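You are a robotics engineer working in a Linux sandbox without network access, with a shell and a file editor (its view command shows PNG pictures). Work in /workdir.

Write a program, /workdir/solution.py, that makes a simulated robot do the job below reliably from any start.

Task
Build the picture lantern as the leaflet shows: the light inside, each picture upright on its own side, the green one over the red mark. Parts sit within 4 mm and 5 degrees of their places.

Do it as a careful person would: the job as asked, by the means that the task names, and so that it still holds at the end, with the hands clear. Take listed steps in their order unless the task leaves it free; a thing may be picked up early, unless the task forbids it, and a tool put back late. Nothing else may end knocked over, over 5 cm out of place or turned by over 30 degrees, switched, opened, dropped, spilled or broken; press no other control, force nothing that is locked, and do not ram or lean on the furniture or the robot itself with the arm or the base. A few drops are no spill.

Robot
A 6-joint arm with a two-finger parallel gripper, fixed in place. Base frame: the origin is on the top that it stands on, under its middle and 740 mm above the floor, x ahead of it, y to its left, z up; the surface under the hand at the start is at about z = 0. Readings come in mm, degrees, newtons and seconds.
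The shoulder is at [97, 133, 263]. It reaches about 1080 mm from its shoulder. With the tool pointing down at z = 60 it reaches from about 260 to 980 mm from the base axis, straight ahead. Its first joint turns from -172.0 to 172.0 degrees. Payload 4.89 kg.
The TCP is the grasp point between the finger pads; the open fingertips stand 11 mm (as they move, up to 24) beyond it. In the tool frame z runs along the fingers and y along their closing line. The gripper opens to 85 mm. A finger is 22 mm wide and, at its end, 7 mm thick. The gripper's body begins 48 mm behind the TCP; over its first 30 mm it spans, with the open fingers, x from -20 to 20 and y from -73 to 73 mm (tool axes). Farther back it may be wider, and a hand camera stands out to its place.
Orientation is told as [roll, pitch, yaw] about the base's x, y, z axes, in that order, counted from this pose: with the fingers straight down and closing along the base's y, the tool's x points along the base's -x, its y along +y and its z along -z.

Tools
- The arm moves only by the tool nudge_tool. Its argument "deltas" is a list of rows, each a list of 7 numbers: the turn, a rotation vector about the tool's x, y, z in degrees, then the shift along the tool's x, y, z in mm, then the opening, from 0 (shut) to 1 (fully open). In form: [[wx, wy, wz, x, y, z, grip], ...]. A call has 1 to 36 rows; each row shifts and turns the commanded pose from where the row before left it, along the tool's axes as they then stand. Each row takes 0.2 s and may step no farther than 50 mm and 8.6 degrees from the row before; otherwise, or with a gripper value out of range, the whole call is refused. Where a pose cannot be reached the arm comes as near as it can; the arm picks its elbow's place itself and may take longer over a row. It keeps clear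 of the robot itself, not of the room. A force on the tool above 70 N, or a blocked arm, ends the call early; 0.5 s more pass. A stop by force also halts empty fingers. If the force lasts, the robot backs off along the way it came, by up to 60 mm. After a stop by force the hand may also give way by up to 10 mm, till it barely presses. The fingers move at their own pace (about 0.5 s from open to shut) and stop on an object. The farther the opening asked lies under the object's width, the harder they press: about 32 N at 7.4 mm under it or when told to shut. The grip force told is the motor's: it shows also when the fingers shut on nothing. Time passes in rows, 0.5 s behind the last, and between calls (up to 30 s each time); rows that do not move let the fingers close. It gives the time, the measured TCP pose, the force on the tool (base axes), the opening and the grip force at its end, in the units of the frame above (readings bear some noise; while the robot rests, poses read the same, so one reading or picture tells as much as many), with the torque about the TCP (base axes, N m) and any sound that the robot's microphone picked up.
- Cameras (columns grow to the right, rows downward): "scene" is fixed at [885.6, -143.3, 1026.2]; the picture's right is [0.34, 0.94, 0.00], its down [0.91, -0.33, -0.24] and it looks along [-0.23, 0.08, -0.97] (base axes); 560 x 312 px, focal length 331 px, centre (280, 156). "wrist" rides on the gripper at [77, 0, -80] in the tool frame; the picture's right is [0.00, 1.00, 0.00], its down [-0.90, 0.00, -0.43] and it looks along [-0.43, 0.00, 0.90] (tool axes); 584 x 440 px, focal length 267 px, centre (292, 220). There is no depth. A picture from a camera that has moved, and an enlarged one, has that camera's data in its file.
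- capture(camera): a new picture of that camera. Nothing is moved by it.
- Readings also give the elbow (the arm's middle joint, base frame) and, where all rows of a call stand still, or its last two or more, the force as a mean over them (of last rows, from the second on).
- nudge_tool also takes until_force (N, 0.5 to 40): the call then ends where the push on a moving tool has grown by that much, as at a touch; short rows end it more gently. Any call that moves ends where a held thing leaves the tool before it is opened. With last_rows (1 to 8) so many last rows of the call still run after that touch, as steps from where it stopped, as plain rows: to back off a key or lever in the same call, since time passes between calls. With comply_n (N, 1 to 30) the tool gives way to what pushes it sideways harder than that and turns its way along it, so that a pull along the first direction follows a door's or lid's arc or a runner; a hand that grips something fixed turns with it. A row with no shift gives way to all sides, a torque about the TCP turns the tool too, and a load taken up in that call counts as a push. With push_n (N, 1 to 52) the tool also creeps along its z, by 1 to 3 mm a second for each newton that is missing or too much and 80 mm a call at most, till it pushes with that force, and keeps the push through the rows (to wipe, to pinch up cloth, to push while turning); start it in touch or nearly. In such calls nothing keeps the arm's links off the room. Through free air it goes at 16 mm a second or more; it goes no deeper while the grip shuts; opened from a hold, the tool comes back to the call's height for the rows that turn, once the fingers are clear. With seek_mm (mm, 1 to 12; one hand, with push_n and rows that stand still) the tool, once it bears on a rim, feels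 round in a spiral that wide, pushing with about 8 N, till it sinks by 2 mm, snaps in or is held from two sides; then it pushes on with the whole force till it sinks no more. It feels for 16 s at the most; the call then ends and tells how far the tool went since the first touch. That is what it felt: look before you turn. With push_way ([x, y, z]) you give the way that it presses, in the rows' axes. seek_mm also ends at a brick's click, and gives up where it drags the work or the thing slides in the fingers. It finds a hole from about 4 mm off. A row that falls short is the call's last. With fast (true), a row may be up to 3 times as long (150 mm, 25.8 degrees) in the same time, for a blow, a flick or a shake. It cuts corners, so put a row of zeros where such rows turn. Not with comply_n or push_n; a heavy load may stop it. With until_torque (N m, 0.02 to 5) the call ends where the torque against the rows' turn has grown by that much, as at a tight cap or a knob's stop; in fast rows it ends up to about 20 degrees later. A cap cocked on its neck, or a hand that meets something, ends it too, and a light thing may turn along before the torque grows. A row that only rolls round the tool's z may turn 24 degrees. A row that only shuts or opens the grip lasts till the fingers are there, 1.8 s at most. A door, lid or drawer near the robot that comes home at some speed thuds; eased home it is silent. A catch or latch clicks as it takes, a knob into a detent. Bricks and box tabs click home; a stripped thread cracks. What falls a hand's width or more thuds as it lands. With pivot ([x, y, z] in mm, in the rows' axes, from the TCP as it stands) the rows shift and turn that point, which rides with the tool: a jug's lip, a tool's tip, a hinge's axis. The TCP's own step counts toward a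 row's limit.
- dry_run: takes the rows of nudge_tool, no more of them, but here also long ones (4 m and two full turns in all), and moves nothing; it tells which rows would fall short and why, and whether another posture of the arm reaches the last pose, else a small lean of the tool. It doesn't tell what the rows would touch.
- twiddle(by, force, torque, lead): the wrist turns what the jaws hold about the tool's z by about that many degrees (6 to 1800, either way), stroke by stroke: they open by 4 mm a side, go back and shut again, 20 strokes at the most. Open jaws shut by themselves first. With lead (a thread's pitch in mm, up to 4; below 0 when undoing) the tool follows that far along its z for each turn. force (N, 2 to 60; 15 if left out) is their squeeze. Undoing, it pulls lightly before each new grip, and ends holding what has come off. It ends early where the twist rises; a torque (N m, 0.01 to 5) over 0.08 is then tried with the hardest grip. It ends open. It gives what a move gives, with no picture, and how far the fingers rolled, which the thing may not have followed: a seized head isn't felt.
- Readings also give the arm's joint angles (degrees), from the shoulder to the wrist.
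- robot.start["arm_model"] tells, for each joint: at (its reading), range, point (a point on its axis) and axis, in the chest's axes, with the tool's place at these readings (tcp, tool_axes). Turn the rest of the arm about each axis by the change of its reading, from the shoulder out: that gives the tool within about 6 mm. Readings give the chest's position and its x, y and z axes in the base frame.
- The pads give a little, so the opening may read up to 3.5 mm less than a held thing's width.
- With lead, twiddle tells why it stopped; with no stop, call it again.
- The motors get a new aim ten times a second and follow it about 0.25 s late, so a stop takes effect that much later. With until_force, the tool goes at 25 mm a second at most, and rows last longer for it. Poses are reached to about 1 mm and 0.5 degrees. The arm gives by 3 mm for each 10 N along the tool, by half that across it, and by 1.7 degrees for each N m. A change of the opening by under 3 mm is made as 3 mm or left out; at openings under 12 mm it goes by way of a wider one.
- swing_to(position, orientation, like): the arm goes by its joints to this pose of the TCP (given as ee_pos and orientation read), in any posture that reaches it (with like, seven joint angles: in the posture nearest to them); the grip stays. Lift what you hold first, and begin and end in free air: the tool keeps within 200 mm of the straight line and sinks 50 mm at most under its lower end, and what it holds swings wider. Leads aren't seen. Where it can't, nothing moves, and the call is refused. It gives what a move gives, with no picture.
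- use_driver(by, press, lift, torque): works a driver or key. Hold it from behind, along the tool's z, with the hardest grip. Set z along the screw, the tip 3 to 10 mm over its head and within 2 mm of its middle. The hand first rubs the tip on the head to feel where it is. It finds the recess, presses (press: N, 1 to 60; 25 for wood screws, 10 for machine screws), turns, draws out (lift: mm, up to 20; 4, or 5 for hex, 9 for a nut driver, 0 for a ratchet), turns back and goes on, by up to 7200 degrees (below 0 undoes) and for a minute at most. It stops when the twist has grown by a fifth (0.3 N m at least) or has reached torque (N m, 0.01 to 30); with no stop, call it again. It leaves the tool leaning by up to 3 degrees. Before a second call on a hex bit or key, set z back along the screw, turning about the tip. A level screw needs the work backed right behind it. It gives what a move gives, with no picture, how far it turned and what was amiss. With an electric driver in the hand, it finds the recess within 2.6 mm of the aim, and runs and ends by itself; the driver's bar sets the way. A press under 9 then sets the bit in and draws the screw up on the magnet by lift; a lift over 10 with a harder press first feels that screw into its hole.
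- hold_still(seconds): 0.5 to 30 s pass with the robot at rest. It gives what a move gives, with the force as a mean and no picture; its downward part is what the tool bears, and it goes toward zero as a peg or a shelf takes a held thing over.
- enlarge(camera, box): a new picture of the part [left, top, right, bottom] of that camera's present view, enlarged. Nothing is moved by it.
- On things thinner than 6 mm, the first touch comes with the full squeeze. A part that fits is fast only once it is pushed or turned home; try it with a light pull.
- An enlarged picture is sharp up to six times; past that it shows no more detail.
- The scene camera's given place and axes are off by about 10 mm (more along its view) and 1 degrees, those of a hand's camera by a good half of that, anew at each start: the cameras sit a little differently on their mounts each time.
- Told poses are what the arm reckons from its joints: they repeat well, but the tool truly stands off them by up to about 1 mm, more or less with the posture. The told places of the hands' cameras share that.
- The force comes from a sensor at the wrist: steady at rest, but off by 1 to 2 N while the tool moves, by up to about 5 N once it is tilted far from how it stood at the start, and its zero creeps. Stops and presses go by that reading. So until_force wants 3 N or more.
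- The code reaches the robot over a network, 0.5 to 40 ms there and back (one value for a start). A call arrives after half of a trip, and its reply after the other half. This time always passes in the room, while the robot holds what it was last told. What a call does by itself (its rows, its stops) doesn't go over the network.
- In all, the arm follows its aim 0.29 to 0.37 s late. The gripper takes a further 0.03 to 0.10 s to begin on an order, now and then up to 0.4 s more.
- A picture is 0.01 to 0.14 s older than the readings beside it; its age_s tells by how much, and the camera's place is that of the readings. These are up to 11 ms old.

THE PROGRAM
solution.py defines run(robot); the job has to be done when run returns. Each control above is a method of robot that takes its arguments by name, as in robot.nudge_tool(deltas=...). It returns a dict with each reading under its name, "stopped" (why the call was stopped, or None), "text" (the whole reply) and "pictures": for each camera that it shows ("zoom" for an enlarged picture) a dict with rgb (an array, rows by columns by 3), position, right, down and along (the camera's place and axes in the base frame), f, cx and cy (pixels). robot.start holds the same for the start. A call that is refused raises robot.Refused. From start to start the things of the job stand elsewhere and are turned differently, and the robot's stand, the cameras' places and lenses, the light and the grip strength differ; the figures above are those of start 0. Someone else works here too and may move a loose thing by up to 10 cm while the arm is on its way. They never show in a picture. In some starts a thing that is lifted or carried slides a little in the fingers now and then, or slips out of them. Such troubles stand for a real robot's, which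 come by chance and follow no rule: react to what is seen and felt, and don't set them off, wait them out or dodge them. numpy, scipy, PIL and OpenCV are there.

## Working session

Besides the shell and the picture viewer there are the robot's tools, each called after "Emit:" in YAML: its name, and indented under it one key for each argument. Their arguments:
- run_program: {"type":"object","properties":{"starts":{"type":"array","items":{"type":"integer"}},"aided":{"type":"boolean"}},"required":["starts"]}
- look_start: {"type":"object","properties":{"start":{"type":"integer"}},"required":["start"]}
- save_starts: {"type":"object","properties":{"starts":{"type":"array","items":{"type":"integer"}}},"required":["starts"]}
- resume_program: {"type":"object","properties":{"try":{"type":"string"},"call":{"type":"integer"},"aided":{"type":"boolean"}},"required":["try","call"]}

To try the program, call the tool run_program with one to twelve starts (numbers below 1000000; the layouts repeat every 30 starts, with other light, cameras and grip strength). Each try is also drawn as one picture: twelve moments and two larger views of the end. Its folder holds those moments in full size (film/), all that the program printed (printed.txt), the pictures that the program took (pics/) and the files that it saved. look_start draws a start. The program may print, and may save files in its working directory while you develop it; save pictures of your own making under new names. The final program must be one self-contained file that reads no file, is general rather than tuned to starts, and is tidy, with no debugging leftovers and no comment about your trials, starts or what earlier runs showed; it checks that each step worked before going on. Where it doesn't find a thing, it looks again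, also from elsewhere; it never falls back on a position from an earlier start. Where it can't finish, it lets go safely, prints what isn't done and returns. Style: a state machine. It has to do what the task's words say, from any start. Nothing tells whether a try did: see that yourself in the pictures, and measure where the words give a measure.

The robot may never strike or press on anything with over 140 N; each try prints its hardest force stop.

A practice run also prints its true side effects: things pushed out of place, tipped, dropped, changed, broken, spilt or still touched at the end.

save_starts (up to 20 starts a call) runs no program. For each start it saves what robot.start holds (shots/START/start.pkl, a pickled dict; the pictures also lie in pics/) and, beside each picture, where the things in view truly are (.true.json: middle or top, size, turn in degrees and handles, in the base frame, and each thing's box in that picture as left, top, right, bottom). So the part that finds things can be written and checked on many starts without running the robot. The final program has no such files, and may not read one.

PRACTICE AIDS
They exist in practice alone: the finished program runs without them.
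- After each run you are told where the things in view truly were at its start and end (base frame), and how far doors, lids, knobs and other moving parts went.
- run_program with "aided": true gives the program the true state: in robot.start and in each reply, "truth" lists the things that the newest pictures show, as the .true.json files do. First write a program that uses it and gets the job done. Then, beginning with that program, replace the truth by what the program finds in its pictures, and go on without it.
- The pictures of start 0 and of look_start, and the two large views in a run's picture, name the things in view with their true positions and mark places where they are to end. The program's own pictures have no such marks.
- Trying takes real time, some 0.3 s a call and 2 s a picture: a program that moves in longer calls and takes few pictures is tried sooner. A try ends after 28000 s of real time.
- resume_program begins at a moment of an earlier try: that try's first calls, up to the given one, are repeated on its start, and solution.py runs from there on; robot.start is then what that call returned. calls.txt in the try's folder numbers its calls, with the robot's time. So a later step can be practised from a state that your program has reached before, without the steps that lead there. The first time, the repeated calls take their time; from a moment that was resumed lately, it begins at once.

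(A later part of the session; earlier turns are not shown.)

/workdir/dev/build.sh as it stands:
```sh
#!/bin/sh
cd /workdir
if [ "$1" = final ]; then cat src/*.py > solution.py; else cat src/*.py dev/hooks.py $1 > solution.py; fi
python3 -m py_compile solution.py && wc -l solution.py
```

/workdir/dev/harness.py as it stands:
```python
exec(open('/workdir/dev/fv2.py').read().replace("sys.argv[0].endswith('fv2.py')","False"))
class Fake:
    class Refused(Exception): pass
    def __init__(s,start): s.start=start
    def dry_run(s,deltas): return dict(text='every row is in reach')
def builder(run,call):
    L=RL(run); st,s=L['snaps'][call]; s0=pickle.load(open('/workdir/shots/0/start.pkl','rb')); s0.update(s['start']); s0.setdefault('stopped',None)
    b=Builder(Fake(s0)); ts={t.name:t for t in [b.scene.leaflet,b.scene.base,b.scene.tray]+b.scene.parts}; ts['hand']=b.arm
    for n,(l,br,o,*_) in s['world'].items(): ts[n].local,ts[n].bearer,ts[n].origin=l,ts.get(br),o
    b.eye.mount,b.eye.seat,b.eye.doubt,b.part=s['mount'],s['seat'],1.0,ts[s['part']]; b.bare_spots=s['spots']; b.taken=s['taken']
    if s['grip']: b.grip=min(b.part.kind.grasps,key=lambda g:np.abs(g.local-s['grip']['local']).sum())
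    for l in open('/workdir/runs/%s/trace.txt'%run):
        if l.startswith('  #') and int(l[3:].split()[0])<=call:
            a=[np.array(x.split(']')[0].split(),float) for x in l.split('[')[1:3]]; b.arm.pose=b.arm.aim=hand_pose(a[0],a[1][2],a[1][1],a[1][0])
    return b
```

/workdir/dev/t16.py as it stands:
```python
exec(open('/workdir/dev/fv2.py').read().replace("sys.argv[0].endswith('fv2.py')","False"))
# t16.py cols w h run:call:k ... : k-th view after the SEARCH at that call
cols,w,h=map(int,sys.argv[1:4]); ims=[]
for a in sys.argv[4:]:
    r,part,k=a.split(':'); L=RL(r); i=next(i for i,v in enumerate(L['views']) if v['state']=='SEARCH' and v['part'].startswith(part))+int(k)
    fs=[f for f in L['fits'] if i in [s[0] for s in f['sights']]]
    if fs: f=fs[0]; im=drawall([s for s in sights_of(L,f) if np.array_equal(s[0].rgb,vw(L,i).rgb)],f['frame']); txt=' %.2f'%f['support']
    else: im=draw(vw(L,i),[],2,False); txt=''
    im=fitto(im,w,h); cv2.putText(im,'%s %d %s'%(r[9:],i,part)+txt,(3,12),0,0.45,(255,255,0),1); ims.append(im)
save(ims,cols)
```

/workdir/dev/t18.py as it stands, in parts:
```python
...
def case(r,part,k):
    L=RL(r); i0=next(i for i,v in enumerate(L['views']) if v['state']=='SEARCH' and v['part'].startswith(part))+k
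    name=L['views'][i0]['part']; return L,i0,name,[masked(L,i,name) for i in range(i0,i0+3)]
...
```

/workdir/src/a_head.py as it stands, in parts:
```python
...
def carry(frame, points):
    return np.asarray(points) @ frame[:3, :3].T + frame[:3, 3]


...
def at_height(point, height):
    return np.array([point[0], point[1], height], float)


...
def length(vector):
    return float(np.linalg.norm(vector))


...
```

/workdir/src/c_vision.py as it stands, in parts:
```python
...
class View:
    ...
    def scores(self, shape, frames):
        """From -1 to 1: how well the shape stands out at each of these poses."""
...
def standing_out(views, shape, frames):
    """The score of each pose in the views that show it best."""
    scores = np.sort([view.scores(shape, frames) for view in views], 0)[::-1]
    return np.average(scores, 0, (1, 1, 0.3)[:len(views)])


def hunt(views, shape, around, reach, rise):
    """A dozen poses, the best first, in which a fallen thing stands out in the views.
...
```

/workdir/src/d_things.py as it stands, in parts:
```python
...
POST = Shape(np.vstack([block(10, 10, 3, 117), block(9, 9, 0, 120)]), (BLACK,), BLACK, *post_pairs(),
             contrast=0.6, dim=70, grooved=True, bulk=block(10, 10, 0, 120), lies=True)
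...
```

```bash
cd /workdir && for s in 73 76 77 79 80; do echo == $s; grep -v '^  #' runs/019_start$s/trace.txt | grep -A12 -m2 '^SEARCH post' | cut -c1-230; tail -30 runs/019_start$s/printed.txt | cut -c1-250 | tail -8; done
```

```text
== 73
SEARCH post 1 call 101
    fit v29 BASE seen 1.00 sup 0.84 mer 0.75 d [ 0.5  0.7  0.   0.   0.  -0.2] at [615.7  -7.3   0. ] yaw 36.4 tilt 0.0
    fit v29 TRAY seen 0.63 sup 1.00 mer 0.95 d [0.3 0.4 0.  0.  0.  0.1] at [780.2 193.9   0. ] yaw 44.1 tilt 0.0
    fit v30 POST seen 0.96 sup 0.70 mer 1.15 d [ 0.2 -2.2 -1.9 -0.8 -0.1  6.2] at [538.9  13.7  24. ] yaw 36.8 tilt 89.8
      merits 0.33 0.45 1.10 1.12 1.11 1.13 1.04 1.12 1.05 1.08 1.11 1.15 1.08 1.10
    fit v30 POST seen 0.96 sup 0.71 mer 1.16 d [-0.4  0.3 -1.9 -0.2  1.1 -6.6] at [538.8  14.1  24.1] yaw 36.5 tilt 90.0
      merits 1.15 1.16 1.15 1.14 1.16 1.16 1.16 1.09 0.88 1.12 1.15 1.12 1.12
    fit v30 POST seen 0.96 sup 0.71 mer 1.16 d [-0.4  0.3 -1.9 -0.2  1.1 -6.6] at [538.8  14.1  24.1] yaw 36.5 tilt 90.0
      merits 1.16 1.10 1.13 1.00 1.11 1.16 1.15 1.15 1.06 1.15 1.15 1.12 0.98
    fit v30 POST seen 0.96 sup 0.71 mer 1.16 d [-0.4  0.3 -1.9 -0.2  1.1 -6.6] at [538.8  14.1  24.1] yaw 36.5 tilt 90.0
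      merits 1.16 1.15 1.15 1.14 1.11 1.13 1.14 1.16 1.14 1.15 1.15 0.93 1.07
    fit v33 POST seen 1.00 sup 0.55 mer 0.95 d [ 0.6  0.7  0.8 -0.1  0.2 -0.8] at [539.2  13.4  24.8] yaw 36.7 tilt 89.8
      merits 0.95 0.00 0.29 0.62 0.89 0.88 0.87 0.87 0.55 0.86 0.84 0.84 0.88 0.84 0.83
--
SEARCH post 1 call 122
    fit v36 BASE seen 1.00 sup 0.84 mer 0.74 d [ 0.5  0.2  0.   0.   0.  -0.1] at [616.   -7.7   0. ] yaw 36.4 tilt 0.0
    fit v36 TRAY seen 0.60 sup 0.97 mer 0.91 d [ 0.5 -0.3  0.   0.   0.   0.2] at [780.8 193.6   0. ] yaw 44.2 tilt 0.0
    fit v37 POST seen 0.99 sup 0.63 mer 0.95 d [ 1.7  6.   4.1  5.6 -2.5 13.3] at [690.5 -14.7  23.2] yaw -53.1 tilt 89.5
      merits 0.87 0.36 0.93 0.92 0.90 0.91 0.93 0.93 0.92 0.90 0.93 0.91 0.93 0.95
    fit v37 POST seen 0.99 sup 0.63 mer 1.02 d [ 0.   0.7 -1.4  0.4  0.8 -6.8] at [690.1 -14.5  24.6] yaw -53.8 tilt 90.3
      merits 0.95 1.02 1.00 0.82 1.01 1.01 1.02 1.00 1.00 1.01 0.85 1.00 0.99
    fit v37 POST seen 0.99 sup 0.63 mer 1.02 d [ 0.   0.7 -1.4  0.4  0.8 -6.8] at [690.1 -14.5  24.6] yaw -53.8 tilt 90.3
      merits 1.02 1.00 0.82 0.67 1.00 1.00 1.01 0.79 1.00 1.02 0.76 1.00 0.79
    fit v37 POST seen 0.99 sup 0.63 mer 1.02 d [ 0.   0.7 -1.4  0.4  0.8 -6.8] at [690.1 -14.5  24.6] yaw -53.8 tilt 90.3
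      merits 1.02 0.97 0.85 0.99 0.82 1.01 1.00 1.01 0.76 0.99 1.01 1.02 0.99
    fit v40 POST seen 0.95 sup 0.53 mer 0.84 d [ 0.6  0.8 -1.2 -0.1  0.1  2. ] at [691.  -13.7  25.4] yaw -53.7 tilt 90.2
      merits 0.84 0.77 0.60 0.81 0.76 0.71 0.78 0.74 0.75 0.77 0.73 0.72 0.75 0.70 0.80
APPROACH (post 1): there is no way to take it
SEARCH (post 1): there is no headway
SEARCH (post 1): there is no headway
SEARCH (post 1): there is no headway
SEARCH (post 1): there is no headway
SEARCH (post 1): there is no headway
Not done: post 1, blue picture, orange picture, yellow picture, green picture, roof.
calls 882 pictures 278 real s 1594
== 76
SEARCH post 2 call 81
    fit v21 BASE seen 0.89 sup 0.90 mer 0.80 d [0.7 0.3 0.  0.  0.  0.1] at [611.8  -1.9   0. ] yaw 59.0 tilt 0.0
    fit v21 TRAY seen 0.66 sup 1.00 mer 0.96 d [ 1.6 -0.7  0.   0.   0.   0.1] at [785.9 202.4   0. ] yaw 46.4 tilt 0.0
    fit v22 POST seen 0.78 sup 0.58 mer 1.04 d [ 0.5 -0.7 -0.3  1.7 -2.3 -5.1] at [530.5 -13.2  21.5] yaw 58.8 tilt 90.3
      merits 0.33 0.43 0.86 1.02 1.00 0.86 1.00 0.88 1.01 1.04 0.99 1.00 1.00 0.99
    fit v22 POST seen 0.78 sup 0.58 mer 1.04 d [ 0.5 -0.7 -0.3  1.7 -2.3 -5.1] at [530.5 -13.2  21.5] yaw 58.8 tilt 90.3
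      merits 1.04 1.03 1.01 0.52 1.00 1.03 1.02 1.00 0.99 0.81 0.89 1.01 0.85
    fit v22 POST seen 0.76 sup 0.59 mer 1.04 d [-0.2 -2.3 -1.   1.8  1.4 -1.7] at [530.6 -15.2  15.4] yaw 58.7 tilt 88.9
      merits 1.04 0.94 1.03 1.01 0.94 0.97 1.04 0.49 0.94 1.00 1.03 0.98 0.98
    fit v22 POST seen 0.75 sup 0.61 mer 1.06 d [  0.9  -1.7   1.3   1.6   3.8 -13.1] at [530.5 -15.1  15.5] yaw 58.6 tilt 89.0
      merits 1.04 1.01 0.95 0.99 0.92 0.95 1.01 1.05 0.97 1.01 1.06 0.98 0.97
    fit v25 POST seen 0.80 sup 0.54 mer 0.95 d [-0.1 -0.1  0.2  0.6  0.1  5.4] at [530.6 -15.3  16. ] yaw 58.8 tilt 89.6
      merits 0.95 0.00 0.44 0.69 0.76 0.91 0.84 0.85 0.83 0.85 0.83 0.81 0.81 0.77 0.84
--
SEARCH post 2 call 102
    fit v28 BASE seen 0.89 sup 0.90 mer 0.81 d [0.3 0.4 0.  0.  0.  0.1] at [611.5  -2.1   0. ] yaw 59.0 tilt 0.0
    fit v28 TRAY seen 0.66 sup 1.00 mer 0.95 d [ 1.2 -0.9  0.   0.   0.   0.1] at [785.7 202.    0. ] yaw 46.4 tilt 0.0
    fit v29 POST seen 0.83 sup 0.61 mer 1.05 d [-0.1 -0.8  0.3 -0.1 -0.1  0.8] at [530.8 -15.5  15.2] yaw 58.7 tilt 89.5
      merits 1.05 0.46 0.86 0.83 0.94 0.88 0.83 0.90 0.93 0.83 0.90 0.97 0.93 0.93
    fit v29 POST seen 0.83 sup 0.61 mer 1.05 d [-0.1 -0.8  0.3 -0.1 -0.1  0.8] at [530.8 -15.5  15.2] yaw 58.7 tilt 89.5
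      merits 1.05 1.05 1.00 0.67 1.03 1.05 1.05 0.88 0.92 0.94 1.04 0.97 0.93
    fit v29 POST seen 0.83 sup 0.61 mer 1.05 d [-0.1 -0.8  0.3 -0.1 -0.1  0.8] at [530.8 -15.5  15.2] yaw 58.7 tilt 89.5
      merits 1.05 0.84 0.86 0.88 0.92 0.90 1.05 0.54 0.88 1.01 1.04 0.91 0.61
    fit v29 POST seen 0.83 sup 0.61 mer 1.05 d [-0.1 -0.8  0.3 -0.1 -0.1  0.8] at [530.8 -15.5  15.2] yaw 58.7 tilt 89.5
      merits 1.05 0.90 0.86 1.00 0.81 0.99 1.02 1.04 0.85 1.03 1.03 0.91 0.99
    fit v32 POST seen 0.80 sup 0.54 mer 0.95 d [-0.   0.  -0.   0.1  0.   0.6] at [530.5 -15.3  16.1] yaw 58.8 tilt 89.6
      merits 0.95 0.95 0.51 0.90 0.89 0.90 0.85 0.84 0.73 0.85 0.84 0.93 0.89 0.75 0.85
APPROACH (post 2): there is no way to take it
APPROACH (post 2): there is no way to take it
APPROACH (post 2): there is no way to take it
APPROACH (post 2): there is no way to take it
APPROACH (post 2): there is no way to take it
APPROACH (post 2): there is no way to take it
Not done: post 2, blue picture, orange picture, yellow picture, green picture, roof.
calls 258 pictures 72 real s 481
== 77
SEARCH post 1 call 117
    fit v33 BASE seen 1.00 sup 0.90 mer 0.84 d [ 0.5  0.3  0.   0.   0.  -0. ] at [584.   27.2   0. ] yaw 61.0 tilt 0.0
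    fit v33 TRAY seen 0.58 sup 0.93 mer 0.89 d [ 1.8  0.5  0.   0.   0.  -0.2] at [740.6 229.5   0. ] yaw 47.3 tilt 0.0
    fit v34 POST seen 0.71 sup 0.92 mer 1.42 d [ -0.6  -0.5  -0.1   0.4   0.3 -13.5] at [746.9 160.6 123.4] yaw -133.3 tilt 153.8
      merits 0.63 0.43 1.41 1.12 1.40 1.03 1.28 1.09 1.11 1.05 1.13 1.14 1.15 1.42
    fit v34 POST seen 0.71 sup 0.92 mer 1.43 d [-0.3  0.3 -1.4 -0.3  1.3 -6.5] at [746.9 160.5 123.2] yaw -133.3 tilt 153.8
      merits 1.42 1.43 1.39 1.37 0.95 1.41 1.42 1.00 1.08 1.38 1.40 1.39 0.85
    fit v34 POST seen 0.71 sup 0.92 mer 1.43 d [-0.3  0.3 -1.4 -0.3  1.3 -6.5] at [746.9 160.5 123.2] yaw -133.3 tilt 153.8
      merits 1.43 1.39 1.38 1.20 1.11 1.39 1.41 1.09 1.07 1.40 1.39 0.94 1.07
    fit v34 POST seen 0.71 sup 0.92 mer 1.43 d [-0.3  0.3 -1.4 -0.3  1.3 -6.5] at [746.9 160.5 123.2] yaw -133.3 tilt 153.8
      merits 1.43 1.38 1.12 1.37 1.15 1.38 1.38 1.42 1.20 1.41 1.39 1.42 1.10
    fit v37 POST seen 0.66 sup 0.72 mer 1.12 d [ 0.1 -0.1  0.2  0.1 -0.1 -1.2] at [746.7 160.3 123.1] yaw -132.0 tilt 153.9
      merits 1.12 0.43 0.00 1.10 0.88 1.10 0.81 0.89 1.11 1.08 1.07 0.95 1.08 1.08 0.90
--
SEARCH post 1 call 161
    fit v44 BASE seen 1.00 sup 0.82 mer 0.76 d [0.3 0.4 0.  0.  0.  0.1] at [583.6  27.1   0. ] yaw 61.2 tilt 0.0
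    fit v44 TRAY seen 0.58 sup 1.00 mer 0.97 d [ 1.6  0.9  0.   0.   0.  -0.2] at [740.2 229.6   0. ] yaw 47.2 tilt 0.0
    fit v45 POST seen 0.99 sup 0.64 mer 1.03 d [-2.6 -7.   1.1  1.9  0.8 11.1] at [558.   97.8  22.7] yaw 61.2 tilt 89.5
      merits 0.87 0.87 0.90 0.90 0.89 0.88 0.90 0.88 1.03 1.02 1.03 1.01 1.00 1.00
    fit v45 POST seen 0.99 sup 0.66 mer 1.07 d [-0.8 -0.2 -1.2  0.1  1.1 -4.9] at [558.3  97.6  22.3] yaw 61.0 tilt 89.9
      merits 1.03 1.07 1.06 1.05 1.06 1.07 1.06 1.05 1.03 1.05 1.06 1.05 1.04
    fit v45 POST seen 0.99 sup 0.66 mer 1.07 d [-0.8 -0.2 -1.2  0.1  1.1 -4.9] at [558.3  97.6  22.3] yaw 61.0 tilt 89.9
      merits 1.07 1.04 1.06 1.00 1.06 1.05 1.06 1.05 1.05 1.06 1.05 1.06 0.66
    fit v45 POST seen 0.99 sup 0.66 mer 1.07 d [-0.8 -0.2 -1.2  0.1  1.1 -4.9] at [558.3  97.6  22.3] yaw 61.0 tilt 89.9
      merits 1.07 1.06 1.06 1.05 1.06 1.05 1.05 1.07 0.94 1.06 1.05 1.06 1.06
    fit v48 POST seen 0.10 sup 0.00 mer 1.02 d [ 0.1 -0.1  0.  -0.  -0.  -0.3] at [522.8   9.1   6. ] yaw 60.7 tilt 0.0
      merits 0.86 1.02 1.02 0.65 0.64 0.61 0.65 0.69 0.74 0.67 0.64 0.67 0.68 0.67 0.61
GRASP (post 1): it is not between the fingers
APPROACH (post 1): there is no way to take it
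APPROACH (post 1): there is no way to take it
APPROACH (post 1): there is no way to take it
APPROACH (post 1): there is no way to take it
APPROACH (post 1): there is no way to take it
Not done: post 1, blue picture, orange picture, yellow picture, green picture, roof.
calls 462 pictures 131 real s 809
== 79
SEARCH post 2 call 81
    fit v21 BASE seen 1.00 sup 0.89 mer 0.81 d [ 0.8 -0.3  0.   0.   0.   0. ] at [513.7  59.4   0. ] yaw 31.9 tilt 0.0
    fit v21 TRAY seen 0.67 sup 0.97 mer 0.91 d [ 1.3 -1.7  0.   0.   0.   0.1] at [716.3 270.3   0. ] yaw 41.7 tilt 0.0
    fit v22 POST seen 0.84 sup 0.64 mer 1.08 d [-2.7  0.8  0.2  1.7 -1.5 15.9] at [502.2 -15.3  26.7] yaw -148.5 tilt 90.4
      merits 0.42 0.59 1.07 1.06 1.04 1.04 1.08 1.08 1.00 1.04 1.04 1.06 0.99 1.06
    fit v22 POST seen 0.83 sup 0.65 mer 1.09 d [-0.4  0.3 -1.5  0.3  0.8 -6. ] at [502.2 -15.2  27.3] yaw -149.2 tilt 91.2
      merits 1.08 1.09 1.08 0.96 1.08 1.08 1.09 1.08 1.06 1.07 1.09 1.07 1.06
    fit v22 POST seen 0.83 sup 0.65 mer 1.09 d [-0.4  0.3 -1.5  0.3  0.8 -6. ] at [502.2 -15.2  27.3] yaw -149.2 tilt 91.2
      merits 1.09 1.02 1.08 0.94 1.08 0.99 1.08 1.06 1.07 1.08 1.08 1.08 0.69
    fit v22 POST seen 0.83 sup 0.65 mer 1.09 d [-0.4  0.3 -1.5  0.3  0.8 -6. ] at [502.2 -15.2  27.3] yaw -149.2 tilt 91.2
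      merits 1.09 1.01 1.03 0.96 1.03 1.08 0.95 1.09 1.05 1.07 1.07 1.08 1.06
    fit v25 POST seen 0.86 sup 0.53 mer 0.94 d [-1.   0.6 -2.1 -3.  -2.2 19.2] at [500.2 -15.9  31.4] yaw -148.3 tilt 90.2
      merits 0.90 0.00 0.61 0.76 0.66 0.93 0.94 0.94 0.94 0.94 0.93 0.94 0.94 0.94 0.68
--
SEARCH post 2 call 105
    fit v29 BASE seen 1.00 sup 0.89 mer 0.82 d [ 0.7 -0.3  0.   0.   0.   0.1] at [513.6  59.3   0. ] yaw 31.9 tilt 0.0
    fit v29 TRAY seen 0.65 sup 0.97 mer 0.91 d [ 1.2 -1.9  0.   0.   0.   0.1] at [716.3 270.1   0. ] yaw 41.7 tilt 0.0
    fit v30 POST seen 0.99 sup 0.62 mer 1.11 d [ 0.1 -1.6 -0.6  1.8 -2.4  9.2] at [587.3  31.9  26.2] yaw -147.2 tilt 89.1
      merits 0.85 0.41 0.89 0.89 0.93 0.92 0.91 0.92 0.90 1.07 1.09 0.91 0.94 1.11
    fit v30 POST seen 0.99 sup 0.63 mer 1.13 d [ 2.3  0.2  0.5 -1.  -1.  -6.6] at [587.2  32.   26.6] yaw -147.8 tilt 89.6
      merits 1.11 1.12 1.09 1.10 1.11 1.12 1.13 0.96 0.93 1.09 1.11 1.07 1.08
    fit v30 POST seen 0.99 sup 0.63 mer 1.13 d [ 2.3  0.2  0.5 -1.  -1.  -6.6] at [587.2  32.   26.6] yaw -147.8 tilt 89.6
      merits 1.13 1.05 1.09 0.99 1.11 1.10 1.06 1.10 1.05 1.11 1.11 1.09 1.09
    fit v30 POST seen 0.99 sup 0.63 mer 1.13 d [ 2.3  0.2  0.5 -1.  -1.  -6.6] at [587.2  32.   26.6] yaw -147.8 tilt 89.6
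      merits 1.13 1.11 1.11 1.10 1.07 1.10 1.10 1.10 1.09 1.10 1.11 1.00 1.10
    fit v33 POST seen 1.00 sup 0.57 mer 0.96 d [-1.5 -1.2 -0.1  0.1 -0.2 -0.4] at [587.4  32.   24.9] yaw -148.0 tilt 89.8
      merits 0.96 0.44 0.39 0.73 0.64 0.78 0.72 0.69 0.81 0.77 0.68 0.67 0.66 0.69 0.70
GRASP (post 2): it is not between the fingers
SEARCH (post 2): there is no headway
SEARCH (post 2): there is no headway
SEARCH (post 2): there is no headway
SEARCH (post 2): there is no headway
SEARCH (post 2): there is no headway
Not done: post 2, blue picture, orange picture, yellow picture, green picture, roof.
calls 853 pictures 269 real s 1553
== 80
SEARCH post 3 call 113
    fit v30 BASE seen 0.79 sup 0.88 mer 0.82 d [0.5 0.4 0.  0.  0.  0. ] at [549.8 -54.4   0. ] yaw 49.9 tilt 0.0
    fit v30 TRAY seen 0.71 sup 1.00 mer 0.96 d [ 2.1 -0.4  0.   0.   0.   0.2] at [744.9 158.5   0. ] yaw 45.2 tilt 0.0
    fit v31 POST seen 0.95 sup 0.43 mer 0.88 d [ 0.9  1.1  1.4  1.   0.  16.9] at [594.6 -34.3 114.5] yaw 22.2 tilt 161.9
      merits 0.40 0.47 0.83 0.81 0.88 0.80 0.78 0.82 0.80 0.74 0.83 0.78 0.66 0.74
    fit v31 POST seen 0.95 sup 0.43 mer 0.88 d [ 0.9  1.1  1.4  1.   0.  16.9] at [594.6 -34.3 114.5] yaw 22.2 tilt 161.9
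      merits 0.88 0.82 0.82 0.77 0.85 0.85 0.77 0.87 0.78 0.80 0.74 0.85 0.77
    fit v31 POST seen 0.95 sup 0.43 mer 0.88 d [ 0.9  1.1  1.4  1.   0.  16.9] at [594.6 -34.3 114.5] yaw 22.2 tilt 161.9
      merits 0.88 0.84 0.69 0.86 0.79 0.78 0.81 0.67 0.83 0.79 0.74 0.84 0.70
    fit v31 POST seen 0.95 sup 0.43 mer 0.88 d [ 0.9  1.1  1.4  1.   0.  16.9] at [594.6 -34.3 114.5] yaw 22.2 tilt 161.9
      merits 0.88 0.79 0.83 0.80 0.83 0.84 0.80 0.83 0.68 0.87 0.78 0.79 0.83
    fit v34 POST seen 0.85 sup 0.30 mer 0.70 d [ 3.  -2.1  2.6  0.9  0.3  3. ] at [587.5 -43.3 111.5] yaw 155.4 tilt 160.9
      merits 0.60 0.00 0.46 0.66 0.60 0.63 0.66 0.63 0.66 0.58 0.70 0.70 0.61 0.66 0.59
--
SEARCH post 3 call 134
    fit v37 BASE seen 0.79 sup 0.88 mer 0.83 d [0.3 0.3 0.  0.  0.  0. ] at [549.7 -54.7   0. ] yaw 49.9 tilt 0.0
    fit v37 TRAY seen 0.71 sup 0.97 mer 0.94 d [ 1.6 -0.4  0.   0.   0.   0.2] at [744.6 158.2   0. ] yaw 45.2 tilt 0.0
    fit v38 POST seen 0.81 sup 0.54 mer 0.94 d [-3.5  0.5 -1.   3.2  3.  15.1] at [ 547.  -134.7   24.5] yaw 140.0 tilt 90.0
      merits 0.04 0.37 0.78 0.80 0.65 0.64 0.77 0.80 0.93 0.92 0.92 0.93 0.88 0.94
    fit v38 POST seen 0.81 sup 0.57 mer 0.98 d [ 2.2  0.1  0.4 -1.4 -0.3 -6.6] at [ 547.1 -134.9   24. ] yaw 140.3 tilt 89.7
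      merits 0.94 0.96 0.94 0.90 0.95 0.96 0.98 0.94 0.86 0.94 0.95 0.91 0.93
    fit v38 POST seen 0.81 sup 0.60 mer 0.98 d [ 2.9 -1.2  1.2  2.6  2.  -5.8] at [ 547.  -134.8   23.9] yaw 139.7 tilt 90.2
      merits 0.98 0.90 0.94 0.92 0.93 0.96 0.90 0.96 0.64 0.95 0.98 0.94 0.95
    fit v38 POST seen 0.81 sup 0.60 mer 0.98 d [ 2.9 -1.2  1.2  2.6  2.  -5.8] at [ 547.  -134.8   23.9] yaw 139.7 tilt 90.2
      merits 0.98 0.89 0.98 0.95 0.91 0.91 0.89 0.95 0.94 0.94 0.95 0.95 0.95
    fit v41 POST seen 0.81 sup 0.50 mer 0.92 d [ 1.6  1.1 -0.   0.2 -0.1  2. ] at [ 546.6 -134.5   26. ] yaw 139.5 tilt 90.4
      merits 0.92 0.00 0.06 0.70 0.80 0.77 0.60 0.70 0.71 0.73 0.71 0.81 0.64 0.68 0.80
APPROACH (post 3): there is no way to take it
APPROACH (post 3): there is no way to take it
APPROACH (post 3): there is no way to take it
APPROACH (post 3): there is no way to take it
APPROACH (post 3): there is no way to take it
APPROACH (post 3): there is no way to take it
Not done: post 3, blue picture, orange picture, yellow picture, green picture, roof.
calls 290 pictures 84 real s 566
```

```bash
cd /workdir && python3 dev/t16.py 4 480 360 019_start73:post:0 019_start73:post:1 019_start73:post:2 019_start73:post:3 019_start76:post:0 019_start76:post:1 019_start76:post:2 019_start76:post:3 019_start79:post:0 019_start79:post:1 019_start79:post:2 019_start79:post:3 019_start80:post:0 019_start80:post:1 019_start80:post:2 019_start80:post:3
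```

```text
(no output)
```

View /workdir/dev/m.png

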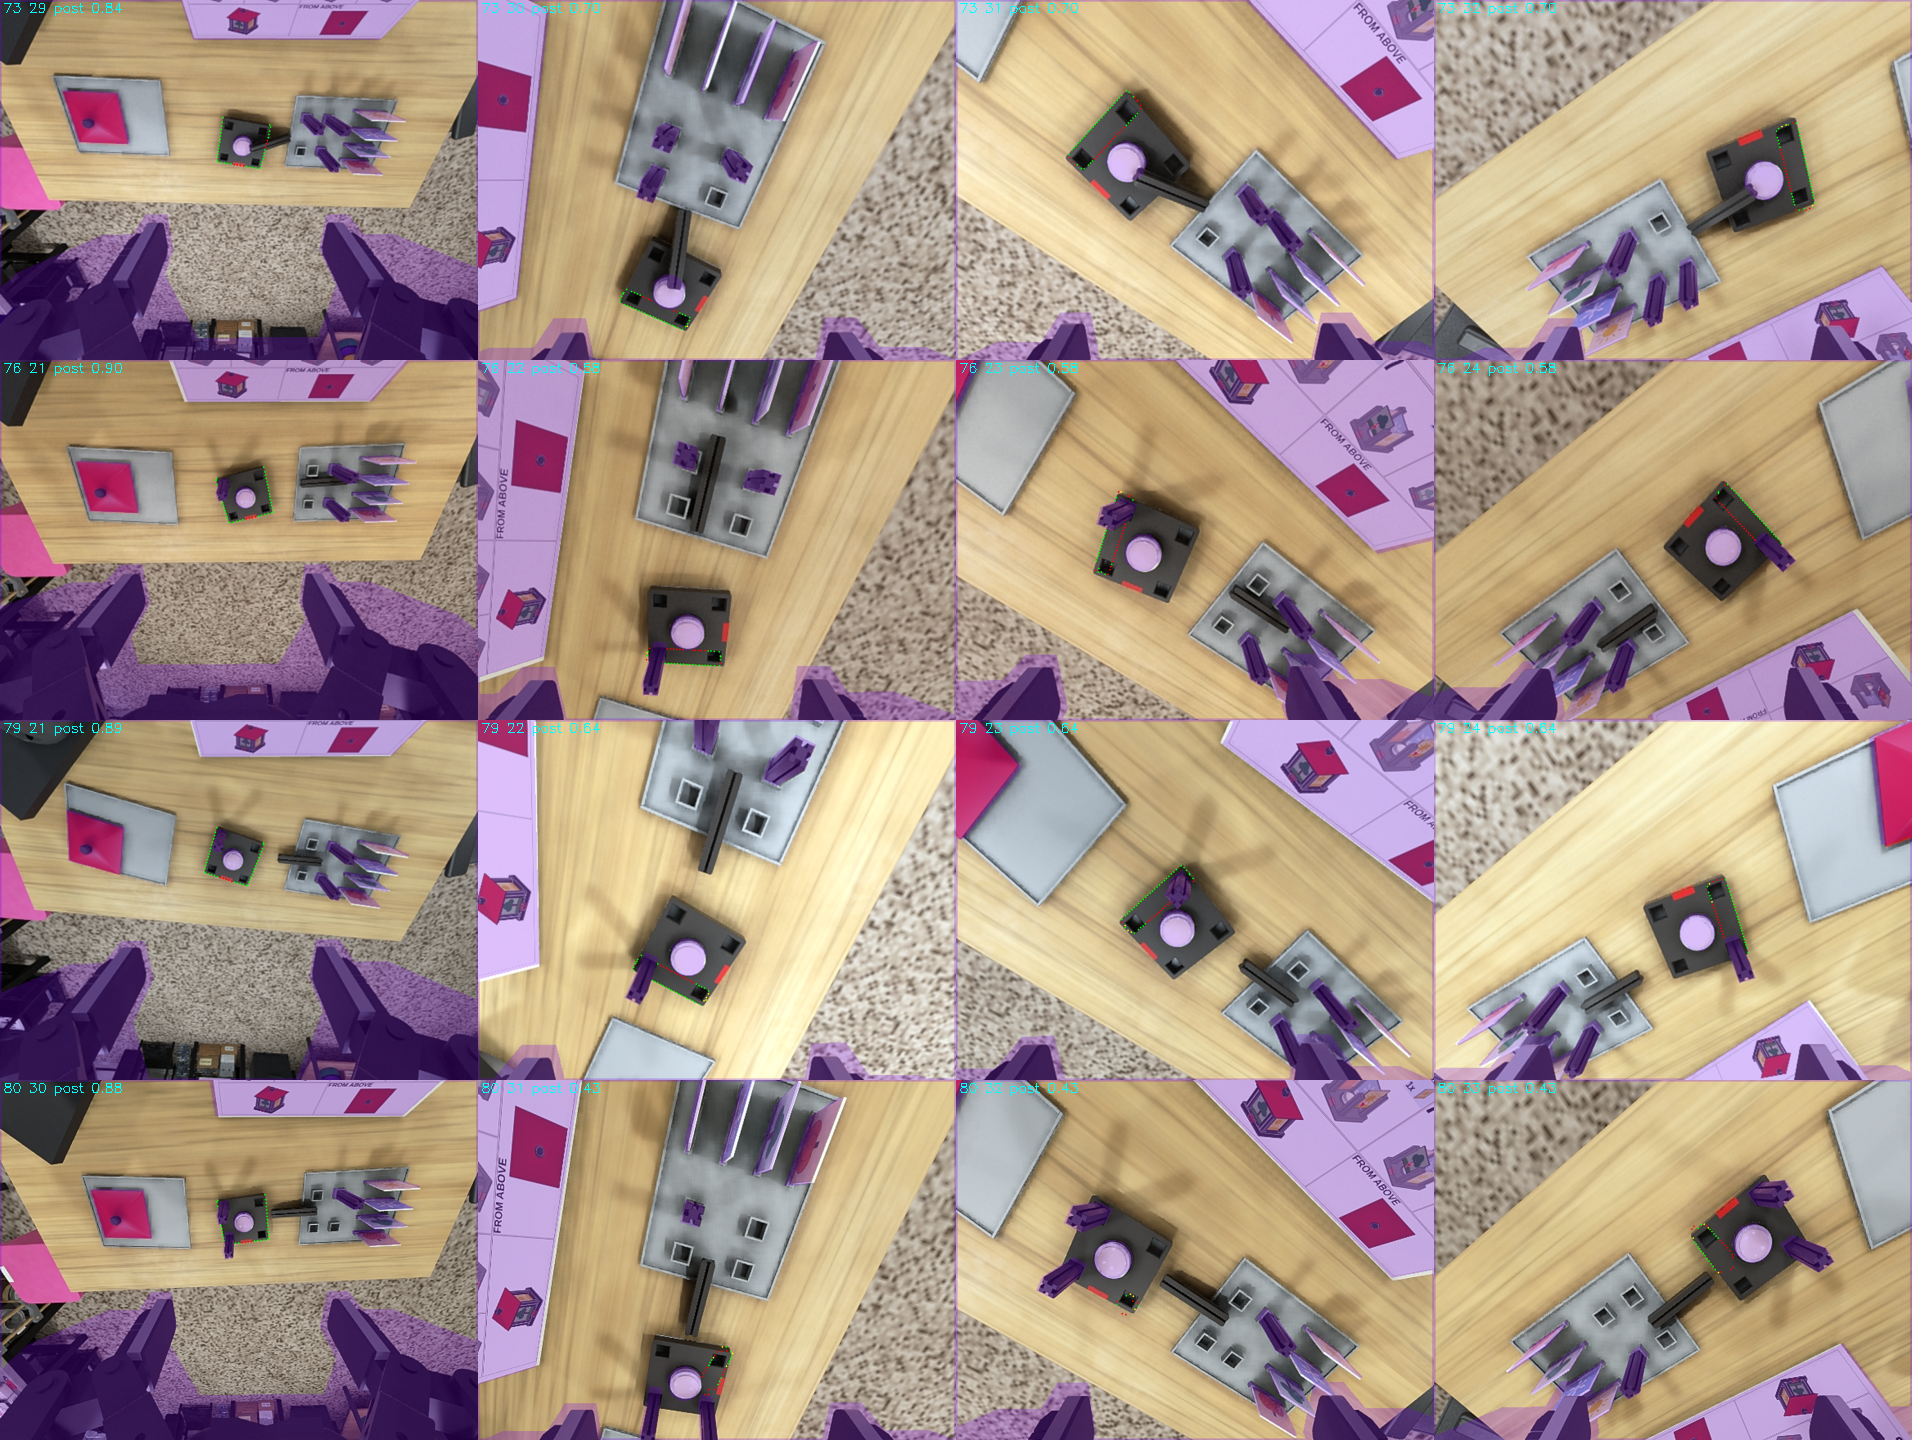

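```bash
cd /workdir && cat dev/t18.py dev/load.py; cat > dev/t22.py <<'EOF'
exec(open('/workdir/dev/harness.py').read())
exec(open('/workdir/dev/t18.py').read().split('\n',1)[1].split("if sys.argv")[0])
for r,c in (('019_start73',(662,51,33)),('019_start76',(732,168,14)),('019_start79',(630,195,18)),('019_start80',(633,50,16))):
    L,i0,name,vs=case(r,'post',1)
    call=[k for k,v in L['snaps'].items() if v[0]=='SEARCH' and v[1]['part'].startswith('post')][0]
    b=builder(r,call); print(r,'lost_at',L['snaps'][call][1]['world'][b.part.name][3], [t for t in L['views'][i0+1]['truth'] if length(np.array(t['centre'])-c)<30])
    fs=hunt(vs,POST,at_height(c,0),30,30); print(' near',carry(fs[0],POST.middle),standing_out(vs,POST,np.array(fs[:3])).round(2).tolist(),[v.scores(POST,fs[0][None]).round(2).tolist() for v in vs])
    fs=hunt(vs,POST,at_height(L['snaps'][call][1]['world'][b.part.name][3],0),250,30); print(' far',carry(fs[0],POST.middle),standing_out(vs,POST,np.array(fs[:3])).round(2).tolist())
EOF
dev/build.sh; python3 dev/t22.py
```

```text
exec(open('/workdir/dev/fv2.py').read().replace("sys.argv[0].endswith('fv2.py')","False"))
SH={'leaflet':LEAFLET,'light':LIGHT,'roof':ROOF}
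def masked(L,i,name):
    e=L['views'][i]; v=vw(L,i)
    return v.behind(carry(f,(SH.get(n) or (POST if n.startswith('post') else PANEL)).bulk) for n,(f,b) in e['world'].items() if n not in(name,'base','tray'))
def case(r,part,k):
    L=RL(r); i0=next(i for i,v in enumerate(L['views']) if v['state']=='SEARCH' and v['part'].startswith(part))+k
    name=L['views'][i0]['part']; return L,i0,name,[masked(L,i,name) for i in range(i0,i0+3)]
if sys.argv[0].endswith('t18.py'):
  ims=[]
  for r,k,c in (('018_start61',4,(762,195,14)),('018_start71',4,(791,227,14)),('018_start66',4,(769,111,27)),('018_start65',11,(592,187,10)),('018_start65',4,(592,187,10))):
    L,i0,name,vs=case(r,'post',k); sh=POST
    t=time.time(); fr=hunt(vs,sh,at_height(c,0)+(5,-4,0),30,30); mid=pose(sh.middle)
    ms=[fit([(v,sh) for v in vs],f@pose(yaw=15*j),(4,4,4,4,4,15),5,pivot=f@mid) for j,f in enumerate(fr)]
    m=best(ms); print(r,'hunt',carry(fr[0],sh.middle)-c,'fit',carry(m.frame,sh.middle)-c,'roll %.0f'%(np.degrees(np.arctan2(*m.frame[2,:2]))%90),'sup %.2f'%m.support,np.array([x.merit for x in ms]),'%.1fs'%(time.time()-t))
    for v in vs: ims.append(fitto(drawall([(v,sh)],m.frame,2),400,300))
  save(ims[:12],3)
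import pickle,glob,json,time,sys,os
G={}
for f in sorted(glob.glob('/workdir/src/*.py')):
    exec(compile(open(f).read(),f,'exec'),globals())
np.set_printoptions(precision=2,suppress=True,linewidth=200)
LOGS={int(f.split('start')[1]):f for f in ['runs/010_start20']+['runs/011_start%d'%s for s in (12,2,29,3,23,27,5,14)]}
def getlog(s): return pickle.load(open('/workdir/'+LOGS[s]+'/log.pkl','rb'))
def T(tr,n): return [t for t in tr if t['name']==n]
def tpose(t,z=None):
    return pose(at_height(t['centre'],t['foot_top_z'][0] if z is None else z),t['yaw'])
def wview(e,mount=np.eye(4),margin=1.5):
    return View(e['pic'],mount).behind([carry(e['tool'],s) for s in hand_solids(e['opening'],margin)])
def draw(view,items,sc=1,mask=True):
    im=view.rgb[...,::-1].copy()
    if mask: im[view.free==0]=im[view.free==0]*0.75+np.array([60,0,30])
    im=cv2.resize(np.uint8(np.clip(im,0,255)),None,fx=sc,fy=sc,interpolation=cv2.INTER_CUBIC)
    for shape,fr in items:
        pts,_=view.outline(shape,fr)
        for p in view.project(carry(fr,pts)):
            cv2.circle(im,tuple(int(v) for v in np.clip((p+.5)*sc,-9999,9999)),1 if sc>1 else 0,(0,255,0),-1)
    return im
def save(ims,cols,name='m'):
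    h=max(i.shape[0] for i in ims); w=max(i.shape[1] for i in ims)
    ims=[cv2.copyMakeBorder(i,0,h-i.shape[0],0,w-i.shape[1],0) for i in ims]
    while len(ims)%cols: ims.append(np.zeros_like(ims[0]))
    cv2.imwrite('/workdir/dev/%s.png'%name,np.vstack([np.hstack(ims[i:i+cols]) for i in range(0,len(ims),cols)]))
def drawfit(view,shape,fr,sc=2,crop=True):
    im=draw(view,[],sc)
    scale=view.scale_at(fr@pose(shape.corners.mean(0))); slack=max(1.5,0.6*scale)
    pts,_=view.outline(shape,fr); px=view.project(carry(fr,pts))
    for p in px: cv2.circle(im,tuple(int(v) for v in np.clip((p+.5)*sc,-9999,9999)),1,(0,0,255),-1)
    e=view.trace(shape,fr,1.6*slack); ms=e.misses(fr)
    for p,q,m in zip(view.project(carry(fr,e.points)),e.pixels,ms):
        cv2.circle(im,tuple(int(v) for v in (p+.5)*sc),1,(0,255,0) if abs(m)<slack else (0,255,255),-1)
    if crop:
        lo=np.clip(px.min(0)-15,0,None)*sc; hi=(px.max(0)+15)*sc
        im=im[int(lo[1]):int(hi[1]),int(lo[0]):int(hi[0])]
    return im
def fitto(im,w,h):
    k=min(w/im.shape[1],h/im.shape[0]); return cv2.resize(im,None,fx=k,fy=k,interpolation=cv2.INTER_AREA)
1755 solution.py
019_start73 lost_at [594.57 -85.11  25.07] [{'name': 'grooved post', 'centre': [662.0, 51.0, 33.0], 'size': [20.0, 20.0, 120.0], 'yaw': 143.0, 'tilt': 66, 'foot_top_z': [-1.0, 67.0]}]
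 near [635.18  49.76  58.15] [0.47, 0.46, 0.46] [[0.42], [0.23], [0.58]]
 far [574.65 -36.96  25.46] [0.63, 0.63, 0.63]
019_start76 lost_at [532.81 -11.91  24.39] [{'name': 'grooved post', 'centre': [732.0, 169.0, 14.0], 'size': [20.0, 20.0, 120.0], 'yaw': 138.0, 'tilt': 90, 'foot_top_z': [4.0, 24.0]}]
 near [724.05 167.07  24.89] [0.58, 0.58, 0.58] [[0.6], [0.6], [0.42]]
 far [582.68 -43.19  26.15] [0.61, 0.61, 0.61]
019_start79 lost_at [530.15  72.37 119.32] [{'name': 'grooved post', 'centre': [630.0, 195.0, 18.0], 'size': [20.0, 20.0, 120.0], 'yaw': -45.0, 'tilt': 94, 'foot_top_z': [4.0, 32.0]}]
 near [632.74 194.2   16.54] [0.53, 0.52, 0.52] [[0.54], [0.47], [0.53]]
 far [469.2   34.7   30.03] [0.61, 0.61, 0.61]
019_start80 lost_at [623.94 -42.99  24.74] [{'name': 'grooved post', 'centre': [633.0, 50.0, 16.0], 'size': [20.0, 20.0, 120.0], 'yaw': -42.0, 'tilt': 97, 'foot_top_z': [0.0, 33.0]}]
 near [629.51  53.28  18.33] [0.53, 0.53, 0.53] [[0.47], [0.53], [0.55]]
 far [609.03 -45.04  58.68] [0.59, 0.59, 0.58]
```

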